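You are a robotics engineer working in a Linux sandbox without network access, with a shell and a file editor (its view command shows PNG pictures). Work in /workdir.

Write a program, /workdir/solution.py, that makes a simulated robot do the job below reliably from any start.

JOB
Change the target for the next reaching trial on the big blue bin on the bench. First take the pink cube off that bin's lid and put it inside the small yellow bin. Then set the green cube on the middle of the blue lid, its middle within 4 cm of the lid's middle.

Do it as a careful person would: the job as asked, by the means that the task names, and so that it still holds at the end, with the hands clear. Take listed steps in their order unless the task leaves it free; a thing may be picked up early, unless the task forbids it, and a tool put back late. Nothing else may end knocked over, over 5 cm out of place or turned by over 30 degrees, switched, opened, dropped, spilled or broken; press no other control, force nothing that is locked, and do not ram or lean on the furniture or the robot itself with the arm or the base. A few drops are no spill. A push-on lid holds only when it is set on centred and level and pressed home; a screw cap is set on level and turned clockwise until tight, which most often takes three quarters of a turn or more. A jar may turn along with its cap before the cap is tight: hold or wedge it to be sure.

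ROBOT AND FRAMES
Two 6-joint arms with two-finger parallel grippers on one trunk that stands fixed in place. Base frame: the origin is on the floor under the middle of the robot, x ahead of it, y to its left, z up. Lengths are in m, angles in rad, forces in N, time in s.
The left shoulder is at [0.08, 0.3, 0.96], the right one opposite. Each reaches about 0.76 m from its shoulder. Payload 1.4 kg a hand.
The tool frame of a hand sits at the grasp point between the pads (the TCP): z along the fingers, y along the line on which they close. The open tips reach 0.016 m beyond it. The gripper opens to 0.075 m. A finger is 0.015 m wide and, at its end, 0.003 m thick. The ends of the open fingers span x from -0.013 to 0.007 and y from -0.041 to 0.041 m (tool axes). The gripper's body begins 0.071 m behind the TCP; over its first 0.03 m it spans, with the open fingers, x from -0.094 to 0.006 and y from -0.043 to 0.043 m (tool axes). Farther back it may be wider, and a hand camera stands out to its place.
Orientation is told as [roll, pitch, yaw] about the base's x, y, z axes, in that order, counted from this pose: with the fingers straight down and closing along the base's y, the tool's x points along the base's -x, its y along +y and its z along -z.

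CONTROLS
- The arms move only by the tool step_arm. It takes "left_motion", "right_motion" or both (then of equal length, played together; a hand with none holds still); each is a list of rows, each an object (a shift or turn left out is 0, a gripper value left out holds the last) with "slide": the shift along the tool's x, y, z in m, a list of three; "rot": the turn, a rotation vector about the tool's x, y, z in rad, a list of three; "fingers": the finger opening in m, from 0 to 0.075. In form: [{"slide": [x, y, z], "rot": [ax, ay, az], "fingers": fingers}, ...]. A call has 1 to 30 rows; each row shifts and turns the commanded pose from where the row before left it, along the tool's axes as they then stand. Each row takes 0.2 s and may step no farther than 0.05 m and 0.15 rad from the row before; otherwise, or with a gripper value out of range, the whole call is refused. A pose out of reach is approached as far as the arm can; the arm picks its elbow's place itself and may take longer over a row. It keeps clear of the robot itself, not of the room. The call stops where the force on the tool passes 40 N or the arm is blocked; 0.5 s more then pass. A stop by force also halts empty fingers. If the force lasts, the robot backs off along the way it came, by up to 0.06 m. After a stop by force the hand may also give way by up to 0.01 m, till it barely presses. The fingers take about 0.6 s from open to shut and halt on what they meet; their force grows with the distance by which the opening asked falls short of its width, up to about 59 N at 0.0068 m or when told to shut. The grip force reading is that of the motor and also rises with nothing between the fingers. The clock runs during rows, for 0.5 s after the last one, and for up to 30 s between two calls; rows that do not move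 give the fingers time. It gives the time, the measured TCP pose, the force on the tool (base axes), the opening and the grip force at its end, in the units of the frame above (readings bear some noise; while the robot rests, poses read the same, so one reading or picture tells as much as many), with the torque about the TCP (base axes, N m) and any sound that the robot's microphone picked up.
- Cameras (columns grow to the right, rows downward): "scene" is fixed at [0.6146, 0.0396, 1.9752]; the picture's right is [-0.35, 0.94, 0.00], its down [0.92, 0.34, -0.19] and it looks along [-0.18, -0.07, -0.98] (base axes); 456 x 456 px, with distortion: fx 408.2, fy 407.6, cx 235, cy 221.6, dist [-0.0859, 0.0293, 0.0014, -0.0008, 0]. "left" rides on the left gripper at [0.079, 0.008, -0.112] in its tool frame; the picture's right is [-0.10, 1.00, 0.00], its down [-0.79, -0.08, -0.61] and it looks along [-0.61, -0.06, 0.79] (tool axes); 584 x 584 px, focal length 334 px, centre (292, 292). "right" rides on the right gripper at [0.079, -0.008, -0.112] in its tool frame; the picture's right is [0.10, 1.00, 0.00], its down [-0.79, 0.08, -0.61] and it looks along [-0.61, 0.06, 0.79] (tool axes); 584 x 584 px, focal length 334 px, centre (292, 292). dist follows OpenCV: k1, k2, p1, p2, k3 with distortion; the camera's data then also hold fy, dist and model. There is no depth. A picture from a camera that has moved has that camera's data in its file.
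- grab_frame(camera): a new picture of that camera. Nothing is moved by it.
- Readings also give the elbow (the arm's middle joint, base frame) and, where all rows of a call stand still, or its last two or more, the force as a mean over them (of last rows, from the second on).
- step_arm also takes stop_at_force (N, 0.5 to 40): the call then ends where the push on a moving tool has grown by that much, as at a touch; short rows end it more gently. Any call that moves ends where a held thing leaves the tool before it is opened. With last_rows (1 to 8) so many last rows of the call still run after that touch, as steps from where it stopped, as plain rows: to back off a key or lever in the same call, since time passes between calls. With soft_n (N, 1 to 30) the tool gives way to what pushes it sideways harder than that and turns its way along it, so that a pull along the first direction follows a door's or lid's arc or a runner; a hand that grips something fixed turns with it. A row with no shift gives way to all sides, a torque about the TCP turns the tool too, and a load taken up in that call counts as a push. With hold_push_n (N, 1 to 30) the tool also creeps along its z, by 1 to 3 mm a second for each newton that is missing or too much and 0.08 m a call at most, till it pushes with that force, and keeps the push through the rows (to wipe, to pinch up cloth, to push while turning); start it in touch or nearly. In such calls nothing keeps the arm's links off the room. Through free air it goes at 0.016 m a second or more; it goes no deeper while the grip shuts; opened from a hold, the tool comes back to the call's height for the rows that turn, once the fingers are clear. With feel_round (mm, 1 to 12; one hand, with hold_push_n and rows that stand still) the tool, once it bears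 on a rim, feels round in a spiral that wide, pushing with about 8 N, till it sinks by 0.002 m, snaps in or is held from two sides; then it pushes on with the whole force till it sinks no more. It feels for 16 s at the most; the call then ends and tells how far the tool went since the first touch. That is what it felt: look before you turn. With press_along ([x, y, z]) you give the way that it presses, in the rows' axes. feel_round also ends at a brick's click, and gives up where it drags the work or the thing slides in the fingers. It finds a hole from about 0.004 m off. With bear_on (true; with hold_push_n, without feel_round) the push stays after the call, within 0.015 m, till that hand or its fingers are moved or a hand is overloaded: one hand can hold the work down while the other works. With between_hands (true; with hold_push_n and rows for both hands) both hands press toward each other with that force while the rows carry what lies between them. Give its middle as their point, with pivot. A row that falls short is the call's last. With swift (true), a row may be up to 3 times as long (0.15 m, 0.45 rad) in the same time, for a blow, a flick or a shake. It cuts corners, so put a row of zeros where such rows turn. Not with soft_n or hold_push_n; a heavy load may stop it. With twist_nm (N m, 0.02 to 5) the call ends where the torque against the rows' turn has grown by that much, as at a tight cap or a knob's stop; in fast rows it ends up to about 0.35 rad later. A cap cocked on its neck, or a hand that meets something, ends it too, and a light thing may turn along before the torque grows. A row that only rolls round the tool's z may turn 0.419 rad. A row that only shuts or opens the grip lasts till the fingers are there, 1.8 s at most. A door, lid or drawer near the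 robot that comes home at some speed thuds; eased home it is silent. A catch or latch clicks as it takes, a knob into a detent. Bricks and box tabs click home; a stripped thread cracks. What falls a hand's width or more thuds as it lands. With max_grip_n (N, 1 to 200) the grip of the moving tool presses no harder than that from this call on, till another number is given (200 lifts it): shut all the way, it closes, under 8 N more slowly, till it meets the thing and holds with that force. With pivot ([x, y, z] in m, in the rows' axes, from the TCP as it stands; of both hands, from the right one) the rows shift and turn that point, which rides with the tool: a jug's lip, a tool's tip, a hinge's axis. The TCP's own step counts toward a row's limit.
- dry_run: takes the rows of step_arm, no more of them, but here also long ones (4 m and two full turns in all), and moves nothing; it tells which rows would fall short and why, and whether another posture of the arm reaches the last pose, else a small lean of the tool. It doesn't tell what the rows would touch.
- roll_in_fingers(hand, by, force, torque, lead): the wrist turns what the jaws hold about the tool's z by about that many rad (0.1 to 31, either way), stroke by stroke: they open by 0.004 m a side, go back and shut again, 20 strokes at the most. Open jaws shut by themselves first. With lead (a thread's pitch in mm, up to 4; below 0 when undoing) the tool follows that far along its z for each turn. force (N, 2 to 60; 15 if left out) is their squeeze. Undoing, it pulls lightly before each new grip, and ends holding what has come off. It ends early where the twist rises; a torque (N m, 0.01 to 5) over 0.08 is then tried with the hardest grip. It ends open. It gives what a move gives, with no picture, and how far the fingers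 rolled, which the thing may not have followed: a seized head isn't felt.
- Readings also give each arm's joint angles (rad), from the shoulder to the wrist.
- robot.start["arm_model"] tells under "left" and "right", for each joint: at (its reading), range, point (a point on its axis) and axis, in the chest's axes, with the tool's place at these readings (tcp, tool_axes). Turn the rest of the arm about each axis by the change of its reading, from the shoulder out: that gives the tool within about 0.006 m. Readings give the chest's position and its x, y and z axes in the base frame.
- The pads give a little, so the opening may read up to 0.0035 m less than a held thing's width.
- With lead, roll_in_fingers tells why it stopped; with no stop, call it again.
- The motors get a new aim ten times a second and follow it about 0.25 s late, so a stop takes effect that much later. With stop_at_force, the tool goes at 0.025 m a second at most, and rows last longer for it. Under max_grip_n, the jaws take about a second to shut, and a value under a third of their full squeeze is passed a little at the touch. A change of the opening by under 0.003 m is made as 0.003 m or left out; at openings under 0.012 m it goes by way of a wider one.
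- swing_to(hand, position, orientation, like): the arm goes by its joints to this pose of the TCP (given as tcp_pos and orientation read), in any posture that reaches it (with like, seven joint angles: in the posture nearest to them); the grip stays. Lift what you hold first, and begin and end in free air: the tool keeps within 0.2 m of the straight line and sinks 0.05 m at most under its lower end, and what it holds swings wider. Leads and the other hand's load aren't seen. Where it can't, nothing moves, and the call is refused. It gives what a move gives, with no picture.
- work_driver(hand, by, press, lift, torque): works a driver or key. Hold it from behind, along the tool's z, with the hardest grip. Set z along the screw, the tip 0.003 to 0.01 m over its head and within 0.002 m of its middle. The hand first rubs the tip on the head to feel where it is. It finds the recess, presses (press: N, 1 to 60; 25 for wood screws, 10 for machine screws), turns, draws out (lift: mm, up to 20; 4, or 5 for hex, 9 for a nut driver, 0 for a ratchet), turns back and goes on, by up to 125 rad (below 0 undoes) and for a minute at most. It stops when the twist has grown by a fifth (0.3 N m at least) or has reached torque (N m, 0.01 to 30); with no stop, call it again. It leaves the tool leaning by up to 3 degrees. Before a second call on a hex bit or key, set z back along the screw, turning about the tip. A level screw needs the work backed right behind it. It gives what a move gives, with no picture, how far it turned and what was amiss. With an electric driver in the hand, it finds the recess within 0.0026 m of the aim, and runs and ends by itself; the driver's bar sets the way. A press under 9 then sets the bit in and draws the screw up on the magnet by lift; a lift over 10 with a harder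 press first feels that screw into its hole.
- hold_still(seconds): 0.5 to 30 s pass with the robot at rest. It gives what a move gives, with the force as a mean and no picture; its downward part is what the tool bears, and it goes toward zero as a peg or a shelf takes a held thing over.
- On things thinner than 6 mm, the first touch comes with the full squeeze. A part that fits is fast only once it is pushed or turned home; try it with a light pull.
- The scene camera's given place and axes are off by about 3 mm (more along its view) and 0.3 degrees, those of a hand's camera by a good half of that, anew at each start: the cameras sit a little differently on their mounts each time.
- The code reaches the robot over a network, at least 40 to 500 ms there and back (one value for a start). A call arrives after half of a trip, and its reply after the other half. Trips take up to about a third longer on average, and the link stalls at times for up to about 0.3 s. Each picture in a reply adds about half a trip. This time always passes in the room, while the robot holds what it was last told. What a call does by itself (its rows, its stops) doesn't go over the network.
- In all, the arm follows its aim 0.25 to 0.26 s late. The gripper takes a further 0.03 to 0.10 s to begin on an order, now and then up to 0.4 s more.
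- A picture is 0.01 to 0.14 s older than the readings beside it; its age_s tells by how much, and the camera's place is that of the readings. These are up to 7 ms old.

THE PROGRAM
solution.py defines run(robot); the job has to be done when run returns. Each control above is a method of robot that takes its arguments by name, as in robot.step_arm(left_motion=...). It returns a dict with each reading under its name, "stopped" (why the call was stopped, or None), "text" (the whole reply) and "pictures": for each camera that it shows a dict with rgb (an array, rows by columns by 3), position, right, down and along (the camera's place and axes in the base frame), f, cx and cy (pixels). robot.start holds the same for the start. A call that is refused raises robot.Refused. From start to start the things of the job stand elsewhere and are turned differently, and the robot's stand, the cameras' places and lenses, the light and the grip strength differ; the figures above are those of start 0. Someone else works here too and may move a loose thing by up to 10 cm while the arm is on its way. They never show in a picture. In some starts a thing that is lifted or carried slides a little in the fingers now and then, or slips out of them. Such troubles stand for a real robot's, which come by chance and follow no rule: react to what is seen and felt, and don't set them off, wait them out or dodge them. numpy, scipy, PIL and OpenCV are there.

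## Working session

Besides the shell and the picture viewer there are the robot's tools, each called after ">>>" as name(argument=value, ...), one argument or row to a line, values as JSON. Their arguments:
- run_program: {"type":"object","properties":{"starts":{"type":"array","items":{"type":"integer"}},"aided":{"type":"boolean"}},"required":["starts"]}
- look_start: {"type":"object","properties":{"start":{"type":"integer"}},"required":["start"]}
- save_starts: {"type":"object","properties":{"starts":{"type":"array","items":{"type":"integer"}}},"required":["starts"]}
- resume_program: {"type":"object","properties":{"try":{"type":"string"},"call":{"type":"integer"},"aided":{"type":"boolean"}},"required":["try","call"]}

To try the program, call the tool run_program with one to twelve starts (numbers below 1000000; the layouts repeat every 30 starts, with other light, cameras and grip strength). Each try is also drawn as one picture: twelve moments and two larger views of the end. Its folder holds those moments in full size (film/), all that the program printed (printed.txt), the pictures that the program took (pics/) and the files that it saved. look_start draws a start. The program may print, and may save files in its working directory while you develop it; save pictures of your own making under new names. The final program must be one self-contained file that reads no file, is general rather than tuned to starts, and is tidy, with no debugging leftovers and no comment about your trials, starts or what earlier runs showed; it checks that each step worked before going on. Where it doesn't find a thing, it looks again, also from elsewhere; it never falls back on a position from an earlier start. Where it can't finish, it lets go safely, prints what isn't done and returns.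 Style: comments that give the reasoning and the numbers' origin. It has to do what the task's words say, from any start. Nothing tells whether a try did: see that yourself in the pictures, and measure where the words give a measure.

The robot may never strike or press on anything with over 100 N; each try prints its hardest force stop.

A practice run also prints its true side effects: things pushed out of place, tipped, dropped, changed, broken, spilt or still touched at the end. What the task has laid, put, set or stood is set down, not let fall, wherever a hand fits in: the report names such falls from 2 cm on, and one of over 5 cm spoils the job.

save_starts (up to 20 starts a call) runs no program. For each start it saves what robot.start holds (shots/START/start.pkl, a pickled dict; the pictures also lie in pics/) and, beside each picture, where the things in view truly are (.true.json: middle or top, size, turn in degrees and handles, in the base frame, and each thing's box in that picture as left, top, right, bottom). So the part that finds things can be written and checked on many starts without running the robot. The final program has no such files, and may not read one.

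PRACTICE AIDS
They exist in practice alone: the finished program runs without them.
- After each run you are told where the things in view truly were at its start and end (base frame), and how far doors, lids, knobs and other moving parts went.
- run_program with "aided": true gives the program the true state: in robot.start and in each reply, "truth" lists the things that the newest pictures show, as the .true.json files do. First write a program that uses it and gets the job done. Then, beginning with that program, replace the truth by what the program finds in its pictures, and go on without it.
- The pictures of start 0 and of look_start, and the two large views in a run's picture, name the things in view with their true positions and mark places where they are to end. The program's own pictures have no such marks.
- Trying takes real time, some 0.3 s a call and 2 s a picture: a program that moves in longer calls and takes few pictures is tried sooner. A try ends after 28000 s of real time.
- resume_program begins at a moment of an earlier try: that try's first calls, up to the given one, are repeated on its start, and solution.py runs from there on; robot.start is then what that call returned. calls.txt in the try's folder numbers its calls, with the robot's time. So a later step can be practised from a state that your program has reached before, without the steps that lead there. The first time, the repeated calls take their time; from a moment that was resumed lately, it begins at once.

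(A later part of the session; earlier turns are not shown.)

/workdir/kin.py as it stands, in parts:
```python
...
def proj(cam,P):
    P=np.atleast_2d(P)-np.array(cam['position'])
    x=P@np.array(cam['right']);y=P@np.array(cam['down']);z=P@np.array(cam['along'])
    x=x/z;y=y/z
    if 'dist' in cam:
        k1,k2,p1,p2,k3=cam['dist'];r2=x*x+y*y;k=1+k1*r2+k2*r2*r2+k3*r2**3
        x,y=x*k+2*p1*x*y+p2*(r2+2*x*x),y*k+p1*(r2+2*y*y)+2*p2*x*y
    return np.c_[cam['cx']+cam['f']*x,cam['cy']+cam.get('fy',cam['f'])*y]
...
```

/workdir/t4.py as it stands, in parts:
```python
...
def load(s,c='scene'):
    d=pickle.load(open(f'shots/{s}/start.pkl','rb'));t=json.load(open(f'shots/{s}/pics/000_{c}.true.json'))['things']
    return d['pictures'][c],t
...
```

```bash
cd /workdir && cat > t5.py <<'E'
from t4 import *
import itertools
def hsv(im):
    h=cv2.cvtColor(im.astype(np.float32)/255,cv2.COLOR_RGB2HSV);return h
def hullmask(cam,P):
    m=np.zeros(cam['rgb'].shape[:2],np.uint8);cv2.fillConvexPoly(m,cv2.convexHull(np.round(proj(cam,P)-.5).astype(np.int32)),1);return m>0
def box(c,sz,yaw): return np.array(list(itertools.product([-.5,.5],repeat=3)))*sz@Rot.from_euler('z',yaw,degrees=True).as_matrix().T+c
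rows=[];tiles=[]
for s in range(90):
    cam,t=load(s);H=hsv(cam['rgb'])
    b=[x for x in t if x['name']=='cube bin'][0];cu=[x for x in t if x['name']=='cube']
    p=[x for x in t if x['name']=='rover bin lid panel'][0]['top']
    def st(m,wrap=False):
        v=H[m].copy()
        if wrap: v[:,0]=(v[:,0]+180)%360-180
        return np.percentile(v,[20,50,80],axis=0).T.ravel()
    y=hullmask(cam,box(b['centre'],[.12,.18,.1],b['yaw']))&(H[...,1]>.3)&(H[...,0]<90)
    w=hullmask(cam,box([p[0]+.2,p[1]+.5,.76],[.2,.15,.001],0))&~hullmask(cam,box(b['centre'],[.17,.25,.13],b['yaw']))&(H[...,0]<90)&(H[...,2]>.3)
    rows.append(np.r_[st(y),st(w) if w.sum()>10 else np.full(9,np.nan),st(hullmask(cam,box(cu[0]['centre'],[.024]*3,0)),True),st(hullmask(cam,box(cu[1]['centre'],[.024]*3,0))),st(hullmask(cam,box([p[0],p[1],1.04],[.38,.56,.01],0)))])
    for k in (0,1):
        u=proj(cam,cu[k]['centre'])[0].astype(int);tiles.append(cv2.resize(cam['rgb'][u[1]-16:u[1]+16,u[0]-16:u[0]+16],None,fx=2.5,fy=2.5,interpolation=cv2.INTER_CUBIC))
rows=np.array(rows);np.set_printoptions(precision=2,suppress=True,linewidth=200)
for i,n in enumerate(['yellow','wood','pink','green','blue']):
    r=rows[:,9*i:9*i+9];print(n,'min',np.nanmin(r,0));print(n,'med',np.nanmedian(r,0));print(n,'max',np.nanmax(r,0))
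Image.fromarray(np.vstack([np.hstack(tiles[i:i+18]) for i in range(0,180,18)])).save('/tmp/a.png')
E
python3 t5.py; python3 - <<'E'
import json
for s in (1,31,61,7,37):
    t=json.load(open(f'/workdir/shots/{s}/pics/000_scene.true.json'))['things'];print(s,[(x.get('centre'),x['yaw']) for x in t[:3]])
E
```

```text
yellow min [36.39 37.5  38.22  0.56  0.62  0.66  0.39  0.51  0.59]
yellow med [39.09 40.35 41.41  0.67  0.72  0.76  0.56  0.68  0.77]
yellow max [47.69 49.23 50.09  0.74  0.77  0.83  0.93  0.99  1.  ]
wood min [19.25 20.36 21.36  0.21  0.22  0.25  0.54  0.57  0.59]
wood med [30.53 31.38 32.07  0.38  0.4   0.42  0.66  0.69  0.72]
wood max [40.   41.25 42.58  0.45  0.46  0.48  0.97  1.    1.  ]
pink min [-143.6   -72.73  -33.66    0.      0.02    0.22    0.4     0.64    0.85]
pink med [-27.3  -13.89  -8.19   0.15   0.23   0.36   0.65   0.9    0.99]
pink max [-8.   -3.06  1.91  0.24  0.36  0.53  0.93  1.    1.  ]
green min [41.44 50.77 60.    0.01  0.05  0.11  0.37  0.49  0.81]
green med [ 66.25  78.32 106.01   0.14   0.18   0.24   0.51   0.79   0.94]
green max [152.5  210.65 213.71   0.23   0.26   0.47   0.76   1.     1.  ]
blue min [ 60.   191.16 196.07   0.03   0.16   0.3    0.44   0.49   0.54]
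blue med [199.18 200.87 202.21   0.25   0.39   0.51   0.57   0.67   0.75]
blue max [210.24 211.84 221.25   0.45   0.55   0.66   0.78   0.89   0.96]
1 [([0.6, -0.03, 1.054], 0.0), ([0.597, 0.317, 0.822], 113.0), ([0.57, -0.25, 1.054], 0.0)]
31 [([0.6, -0.03, 1.054], 0.0), ([0.597, 0.317, 0.822], 113.0), ([0.57, -0.25, 1.054], 0.0)]
61 [([0.6, -0.03, 1.054], 0.0), ([0.597, 0.317, 0.822], 113.0), ([0.57, -0.25, 1.054], 0.0)]
7 [([0.6, -0.03, 1.054], 0.0), ([0.588, 0.302, 0.822], 107.0), ([0.57, -0.25, 1.054], 0.0)]
37 [([0.6, -0.03, 1.054], 0.0), ([0.588, 0.302, 0.822], 107.0), ([0.57, -0.25, 1.054], 0.0)]
```

View /tmp/a.png

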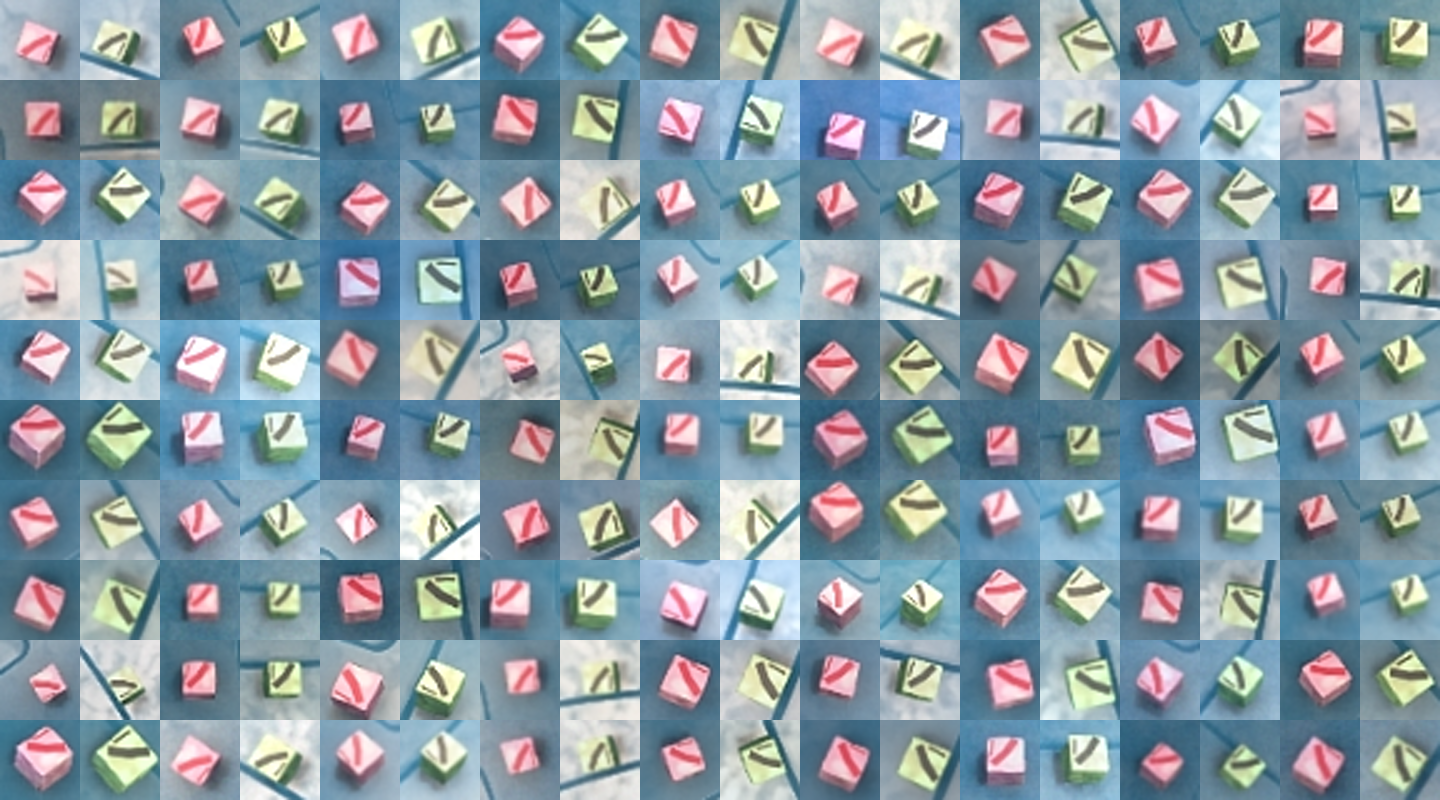

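```bash
mkdir -p /workdir/src && cd /workdir && cat > src/a_geom.py <<'E'
import itertools
from dataclasses import dataclass

import cv2
import numpy as np
from scipy.optimize import least_squares
from scipy.spatial.transform import Rotation

# Sizes of the things, in m. They are the same wherever the things stand.
CUBE = 0.031
BENCH_Z = 0.760
LID_Z, RIM_Z = 1.038, 1.065          # the lid's sunken face and its rim
LID_HALF, LID_CORNER = np.array([0.201, 0.300]), 0.060
BOX_HALF = np.array([0.1175, 0.075])  # yellow bin; its +x end is the low one
BOX_FLOOR_Z, BOX_LIP_Z, BOX_TOP_Z = 0.764, 0.825, 0.885

UP = np.array([0.0, 0.0, 1.0])
CORNERS = np.array(list(itertools.product([-1.0, 1.0], repeat=3)))


def turn(rotvec):
    return Rotation.from_rotvec(rotvec).as_matrix()


def rotvec(R):
    return Rotation.from_matrix(R).as_rotvec()


def wrap(angle, period=2 * np.pi):
    return (angle + period / 2) % period - period / 2


def tool_axes(heading, dip):
    """Fingers pointing `dip` below level toward `heading`, closing level."""
    heading, dip = np.broadcast_arrays(heading, dip)
    z = np.stack([np.cos(dip) * np.cos(heading), np.cos(dip) * np.sin(heading), -np.sin(dip)], -1)
    y = np.stack([-np.sin(heading), np.cos(heading), np.zeros_like(heading)], -1)
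    return np.stack([np.cross(y, z), y, z], -1)


def heading_dip(R):
    return np.arctan2(-R[0, 1], R[1, 1]), np.arctan2(-R[2, 2], -R[2, 0])


@dataclass
class Thing:
    """A place and a turn about the vertical, in the base frame."""
    pos: np.ndarray
    yaw: float

    def to_base(self, points):
        return np.asarray(points) @ turn(self.yaw * UP).T + self.pos

    def to_local(self, points):
        return (np.asarray(points) - self.pos) @ turn(self.yaw * UP)


def block_distance(p, low, high):
    d = np.maximum(np.asarray(low) - p, p - np.asarray(high))
    return np.linalg.norm(np.maximum(d, 0), axis=-1) + np.minimum(d.max(-1), 0)


def corner_distance(a, b):
    return np.hypot(np.maximum(a, 0), np.maximum(b, 0)) + np.minimum(np.maximum(a, b), 0)


def beyond_lid_edge(local):
    d = np.abs(local[..., :2]) - (LID_HALF - LID_CORNER)
    return corner_distance(d[..., 0], d[..., 1]) - LID_CORNER


def lid_distance(lid, points):
    p = lid.to_local(points)
    out, z = beyond_lid_edge(p), p[..., 2]
    # The rim is 22 mm wide on top and slopes 18 mm inward on its way down.
    slope = -0.83 * (out + 0.022) + 0.555 * (z - RIM_Z)
    rim = corner_distance(np.maximum(out, slope), z - RIM_Z)
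    latches = block_distance(np.abs(p), [-1, 0.29, 1.0], [0.07, 0.32, 1.06])
    return np.minimum(np.minimum(corner_distance(out, z - LID_Z), rim), latches)


def box_distance(box, points):
    p = box.to_local(points)
    p[..., 1] = np.abs(p[..., 1])
    x, y = BOX_HALF
    wall = 0.010
    return np.minimum.reduce([
        block_distance(p, [-x, y - wall, 0], [x, y, BOX_TOP_Z]),
        block_distance(p, [-x, -y, 0], [-x + wall, y, BOX_TOP_Z]),
        block_distance(p, [x - 2 * wall, -y, 0], [x, y, BOX_LIP_Z]),
        block_distance(p, [-x, -y, 0], [x, y, BOX_FLOOR_Z])])


def hand_balls(opening):
    """The hand as balls (x, y, z, radius) in the tool frame; the four at the tips come first."""
    balls = []
    y = opening / 2
    for side in (-1, 1):
        balls += [(x, side * (y + 0.002), 0.013, 0.003) for x in (0.003, -0.009)]
    for side in (-1, 1):
        balls += [(-0.002, side * (y + 0.004), -0.02, 0.008), (-0.004, side * (y + 0.005), -0.045, 0.010),
                  (-0.04, side * (y + 0.005), -0.045, 0.010)]
        balls += [(x, side * max(0.033, y + 0.006), z, 0.012)
                  for x in (-0.005, -0.045, -0.083) for z in (-0.08, -0.095)]
    balls += [(x, 0, -0.083, 0.012) for x in (-0.005, -0.083)]
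    balls += [(-0.045, 0, z, 0.035) for z in (-0.12, -0.16, -0.20)] + [(-0.105, 0, -0.166, 0.04)]
    balls += [(x, 0, -0.122, 0.006) for x in (0.01, 0.03, 0.045, 0.06, 0.07)]
    return np.array(balls)


class Kinematics:
    """Closed-form reach test: three parallel joints in a plane, then a wrist whose axes meet."""

    def __init__(self, start, side):
        model = start["arm_model"][side]
        chest = np.array(start["chest position"])
        point = np.array(model["point"]) + chest
        tcp, axes = np.array(model["tcp"]) + chest, np.array(model["tool_axes"]).T
        roll_axis = np.array(model["axis"][6])
        wrist = point[6] + roll_axis * ((point[5] - point[6]) @ roll_axis)
        self.foot = np.r_[point[0, :2], point[1, 2]]
        self.offset = np.linalg.norm(point[1] - self.foot)
        self.upper = np.linalg.norm(point[3] - point[1])
        self.fore = np.linalg.norm(point[4] - point[3])
        self.link = np.linalg.norm(wrist - point[4])
        self.wrist = axes.T @ (wrist - tcp)
        joints = [1, 3, 4, 5, 6]
        travel = np.array(model["range"])[joints] - np.array(model["at"])[joints, None]
        self.limits = travel + self.solve(tcp, axes)[0][:, None]
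        # Wrist yaw and roll reach equally far both ways, whatever their sign in the model.
        self.limits[3:] = np.diff(travel[3:]) * [-0.5, 0.5]

    def solve(self, p, R):
        """Joint angles, the stretch that is left (m), and the two ends of the forearm."""
        wrist = p + R @ self.wrist - self.foot
        out = wrist * [1, 1, 0]
        out = out / np.linalg.norm(out, axis=-1, keepdims=True)
        x, y, z = R[..., 0], R[..., 1], R[..., 2]
        pitch = np.arctan2(-z[..., 2], (z * out).sum(-1))
        r = (wrist * out).sum(-1) - self.link * np.cos(pitch) - self.offset
        h = wrist[..., 2] + self.link * np.sin(pitch)
        span = np.hypot(r, h)
        bend = np.arccos(np.clip((span**2 - self.upper**2 - self.fore**2) / (2 * self.upper * self.fore), -1, 1))
        rise = np.arctan2(h, r) + np.arctan2(self.fore * np.sin(bend), self.upper + self.fore * np.cos(bend))
        across = np.sin(pitch)[..., None] * out + np.cos(pitch)[..., None] * UP
        angles = np.stack([-rise, bend, pitch + rise - bend,
                           np.arcsin(np.clip((z * np.cross(UP, out)).sum(-1), -1, 1)),
                           np.arctan2((y * across).sum(-1), -(x * across).sum(-1))], -1)

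        def in_plane(r, h):
            return self.foot + (self.offset + r)[..., None] * out + h[..., None] * UP
        return (angles, self.upper + self.fore - span,
                in_plane(self.upper * np.cos(rise), self.upper * np.sin(rise)), in_plane(r, h))

    def slack(self, p, R):
        """How far (m) the pose lies inside the reach; a joint's range counts at 0.1 m a radian."""
        angles, stretch = self.solve(p, R)[:2]
        inside = np.minimum(angles - self.limits[:, 0], self.limits[:, 1] - angles)
        return np.minimum(stretch, 0.1 * inside.min(-1))
E
cat > t6.py <<'E'
import sys,pickle;sys.path.insert(0,'src')
from a_geom import *
d=pickle.load(open('shots/0/start.pkl','rb'))
K={s:Kinematics(d,s) for s in('left','right')}
k=K['right'];print(k.foot,k.offset,k.upper,k.fore,k.link,k.wrist,k.limits)
print(k.solve(np.array([.4995,-.2511,1.1426]),tool_axes(0.,np.radians(55-.58))))
for bx,by in ((.56,-.15),(.56,-.25),(.61,-.15),(.61,-.2),(.61,-.25),(.66,-.2),(.66,-.25)):
  lid=Thing(np.array([bx,by,0]),0)
  for name,side,c in (('pink','left',[bx-.06,by+.17,1.0535]),('pink','right',[bx-.06,by+.17,1.0535]),('green','right',[bx-.09,by-.05,1.0535]),('mid','right',[bx,by+.004,1.0505])):
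    az,th,cz,cx=[a.ravel() for a in np.meshgrid(np.radians(np.arange(-90,91,5.)),np.radians(np.arange(24,80,1.5)),[.008,.012,.016],[-.002,.002,.006])]
    R=tool_axes(az,th);p=np.array(c)-R[...,2]*cz[:,None]-R[...,0]*cx[:,None]
    ok=K[side].slack(p,R)>.003
    az,th,cz,cx,R,p=[a[ok] for a in(az,th,cz,cx,R,p)]
    B=np.vstack([hand_balls(.06),[.087,.009*(1 if side=='left' else -1),-.122,.014]])
    D=lid_distance(lid,p[:,None]+np.einsum('nij,kj->nki',R,B[:,:3]))-B[:,3]
    tip=D[:,:4].min(1);oth=D[:,4:].min(1);mis=np.abs(wrap(az,np.pi/2))*(name!='mid')
    cost=(np.maximum(.007-tip,0)/.003)**2+(np.maximum(.016-oth,0)/.005)**2+(mis/.3)**2+((cz-.008)/.008)**2+((cx+.002)/.008)**2+((th-1.0)/.5)**2
    i=cost.argmin();print(bx,by,name,side,'cost %.1f az %.0f th %.0f cz %.3f cx %.3f tip %.3f other %.3f'%(cost[i],np.degrees(az[i]),np.degrees(th[i]),cz[i],cx[i],tip[i],oth[i]))
E
python3 t6.py
```

```text
[ 0.06   -0.3     0.9601] 0.020041955992367636 0.26397003617835113 0.2522098729233255 0.0740074094077225 [-4.39670347e-02 -8.09417764e-05 -1.66340558e-01] [[-3.10656286  0.48881714]
 [-0.20559989  2.81382011]
 [-1.29548458  1.77629542]
 [-1.53589     1.53589   ]
 [-2.05949     2.05949   ]]
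(array([-0.98403587,  0.16690909,  1.77083401, -0.07450298,  0.10452478]), np.float64(0.0017955319827644978), array([ 0.2248277 , -0.27873907,  1.17991806]), array([ 0.39600161, -0.25665955,  1.36382512]))
0.56 -0.15 pink left cost 0.3 az 0 th 51 cz 0.008 cx 0.002 tip 0.008 other 0.023
0.56 -0.15 pink right cost 0.6 az 5 th 46 cz 0.012 cx -0.002 tip 0.008 other 0.014
0.56 -0.15 green right cost 0.2 az 0 th 62 cz 0.008 cx -0.002 tip 0.006 other 0.032
0.56 -0.15 mid right cost 0.4 az 5 th 56 cz 0.012 cx -0.002 tip 0.006 other 0.031
0.56 -0.25 pink left cost 2.7 az -75 th 38 cz 0.016 cx -0.002 tip 0.010 other 0.013
0.56 -0.25 pink right cost 0.2 az 0 th 58 cz 0.008 cx -0.002 tip 0.006 other 0.031
0.56 -0.25 green right cost 0.2 az 0 th 62 cz 0.008 cx -0.002 tip 0.006 other 0.032
0.56 -0.25 mid right cost 0.3 az 5 th 60 cz 0.012 cx -0.002 tip 0.006 other 0.032
0.61 -0.15 pink left cost 1.1 az -10 th 46 cz 0.012 cx -0.002 tip 0.008 other 0.013
0.61 -0.15 pink right cost 2.8 az 65 th 39 cz 0.012 cx -0.002 tip 0.008 other 0.017
0.61 -0.15 green right cost 0.2 az 0 th 62 cz 0.008 cx -0.002 tip 0.006 other 0.032
0.61 -0.15 mid right cost 0.6 az 10 th 46 cz 0.012 cx 0.002 tip 0.008 other 0.030
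0.61 -0.2 pink left cost 3.1 az -75 th 33 cz 0.016 cx -0.002 tip 0.010 other 0.012
0.61 -0.2 pink right cost 0.6 az 5 th 46 cz 0.012 cx -0.002 tip 0.008 other 0.014
0.61 -0.2 green right cost 0.2 az 0 th 62 cz 0.008 cx -0.002 tip 0.006 other 0.032
0.61 -0.2 mid right cost 0.6 az 5 th 50 cz 0.012 cx -0.002 tip 0.005 other 0.029
0.61 -0.25 pink left cost 4.3 az -75 th 29 cz 0.016 cx -0.002 tip 0.010 other 0.010
0.61 -0.25 pink right cost 0.3 az 0 th 50 cz 0.008 cx 0.002 tip 0.008 other 0.019
0.61 -0.25 green right cost 0.2 az 0 th 62 cz 0.008 cx -0.002 tip 0.006 other 0.032
0.61 -0.25 mid right cost 0.5 az 5 th 51 cz 0.012 cx -0.002 tip 0.006 other 0.029
0.66 -0.2 pink left cost 6.3 az -5 th 32 cz 0.016 cx -0.002 tip 0.010 other 0.005
0.66 -0.2 pink right cost 3.5 az 0 th 34 cz 0.016 cx -0.002 tip 0.010 other 0.009
0.66 -0.2 green right cost 0.2 az 0 th 57 cz 0.008 cx -0.002 tip 0.006 other 0.031
0.66 -0.2 mid right cost 0.9 az 20 th 39 cz 0.012 cx 0.002 tip 0.008 other 0.017
0.66 -0.25 pink left cost 12.7 az -10 th 26 cz 0.016 cx 0.002 tip 0.013 other 0.000
0.66 -0.25 pink right cost 1.7 az 5 th 44 cz 0.016 cx -0.002 tip 0.011 other 0.013
0.66 -0.25 green right cost 0.2 az 0 th 57 cz 0.008 cx -0.002 tip 0.006 other 0.031
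0.66 -0.25 mid right cost 0.8 az 15 th 40 cz 0.012 cx 0.002 tip 0.008 other 0.016
```

```bash
cd /workdir && cat > src/collect.py <<'E'
import pickle
def pose(r,side):
    return np.array(r[side+'_tcp_pos']),Rotation.from_euler('xyz',r[side+'_orientation']).as_matrix()@np.diag([-1.,1,-1])
def rows(p0,R0_,p1,R1,dl=0.03,da=0.1,n=None):
    rv=rotvec(R0_.T@R1)
    n=n or max(1,int(np.ceil(max(np.linalg.norm(p1-p0)/dl,np.linalg.norm(rv)/da))))
    out=[];R=R0_.copy();st=turn(rv/n)
    for i in range(n):
        out.append({'slide':(R.T@(p1-p0)/n).tolist(),'rot':(rv/n).tolist()});R=R@st
    return out
def run(robot):
    log=[];T=robot.start['truth'];last={}
    K={s:Kinematics(robot.start,s) for s in('left','right')}
    cmd={s:pose(robot.start,s) for s in('left','right')}
    def go(side,p,R,f=None,**kw):
        p=np.array(p,float);rr=rows(*cmd[side],p,R)
        if f is not None:
            rr[0]['fingers']=f;rr+=[{}]*3
        r=robot.step_arm(**{side+'_motion':rr},**kw)
        cmd[side]=(p,R);a,b=pose(r,side);last[side]=r
        print(side,'cmd',p.round(3),'err',np.round(a-p,4),np.round(np.degrees(rotvec(b@R.T)),2),r['stopped'],'slack %.3f'%K[side].slack(p,R))
    def pic(c,tag):
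        r=robot.grab_frame(camera=c);log.append(dict(tag=tag,cam=c,pic=r['pictures'][c],truth=T,reading=last.get(c)))
    rad=np.radians
    for side,sg in(('left',1),('right',-1)):
        p,R=cmd[side]
        if p[2]<1.0: go(side,[p[0]-.02,p[1],1.0],tool_axes(0.,rad(80)))
        go(side,[.27,sg*.45,1.12],tool_axes(sg*rad(30),rad(60)))
    pic('scene','park')
    cu=[t for t in T if t['name']=='cube'];pn=[t for t in T if t['name']=='rover bin lid panel'][0]['top'];yb=[t for t in T if t['name']=='cube bin'][0]
    lid=Thing(np.array([pn[0],pn[1]-.008,0]),0)
    def plan(side,c,align=True):
        az,th,cz,cx=[a.ravel() for a in np.meshgrid(np.radians(np.arange(-90,91,5.)),np.radians(np.arange(24,80,1.5)),[.008,.012,.016],[-.002,.002,.006])]
        R=tool_axes(az,th);p=np.array(c)-R[...,2]*cz[:,None]-R[...,0]*cx[:,None]
        ok=K[side].slack(p,R)>.004
        az,th,cz,cx,R,p=[a[ok] for a in(az,th,cz,cx,R,p)]
        B=np.vstack([hand_balls(.06),[.087,.009*(1 if side=='left' else -1),-.122,.014]])
        D=lid_distance(lid,p[:,None]+np.einsum('nij,kj->nki',R,B[:,:3]))-B[:,3]
        tip=D[:,:4].min(1);oth=D[:,4:].min(1);mis=np.abs(wrap(az,np.pi/2))*align
        cost=(np.maximum(.007-tip,0)/.003)**2+(np.maximum(.016-oth,0)/.005)**2+(mis/.3)**2+((cz-.008)/.008)**2+((cx+.002)/.008)**2+((th-1.0)/.5)**2
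        i=cost.argmin();return p[i],R[i],-tool_axes(az[i],rad(55))[:,2]
    go('right',[.36,-.3,1.14],tool_axes(rad(10),rad(52)));pic('right','survey')
    for tag,c in(('pink',cu[0]['centre']),('green',cu[1]['centre']),('mid',[pn[0],pn[1],1.051])):
        p,R,b=plan('right',c,tag!='mid')
        go('right',p+.075*b,R);pic('right',tag+'_far')
        go('right',p+.035*b,R);pic('right',tag+'_near')
        if tag=='green':
            go('right',p+.012*b,R);pic('right',tag+'_at')
        go('right',p+.075*b,R)
    go('right',[.36,-.3,1.14],tool_axes(rad(10),rad(52)),f=.03);pic('right','shut')
    go('right',[.27,-.45,1.12],tool_axes(-rad(30),rad(60)))
    go('left',[.38,.2,1.14],tool_axes(rad(-20),rad(50)));pic('left','survey')
    p,R,b=plan('left',cu[0]['centre'])
    go('left',p+.085*b,R);pic('left','pink_far')
    h=rad(yb['yaw']-90);c=np.array(yb['centre'])
    go('left',[c[0]-.03,c[1],1.10],tool_axes(h,rad(42)),f=.03);pic('left','box_far')
    go('left',[c[0]-.01,c[1],.97],tool_axes(h,rad(62)));pic('left','box_near')
    go('left',[c[0]+.02*np.cos(h),c[1]+.02*np.sin(h),.91],tool_axes(h,rad(66)));pic('left','box_at')
    pickle.dump(log,open('log.pkl','wb'))
E
cat src/a_geom.py src/collect.py > solution.py
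```

```text
(no output)
```

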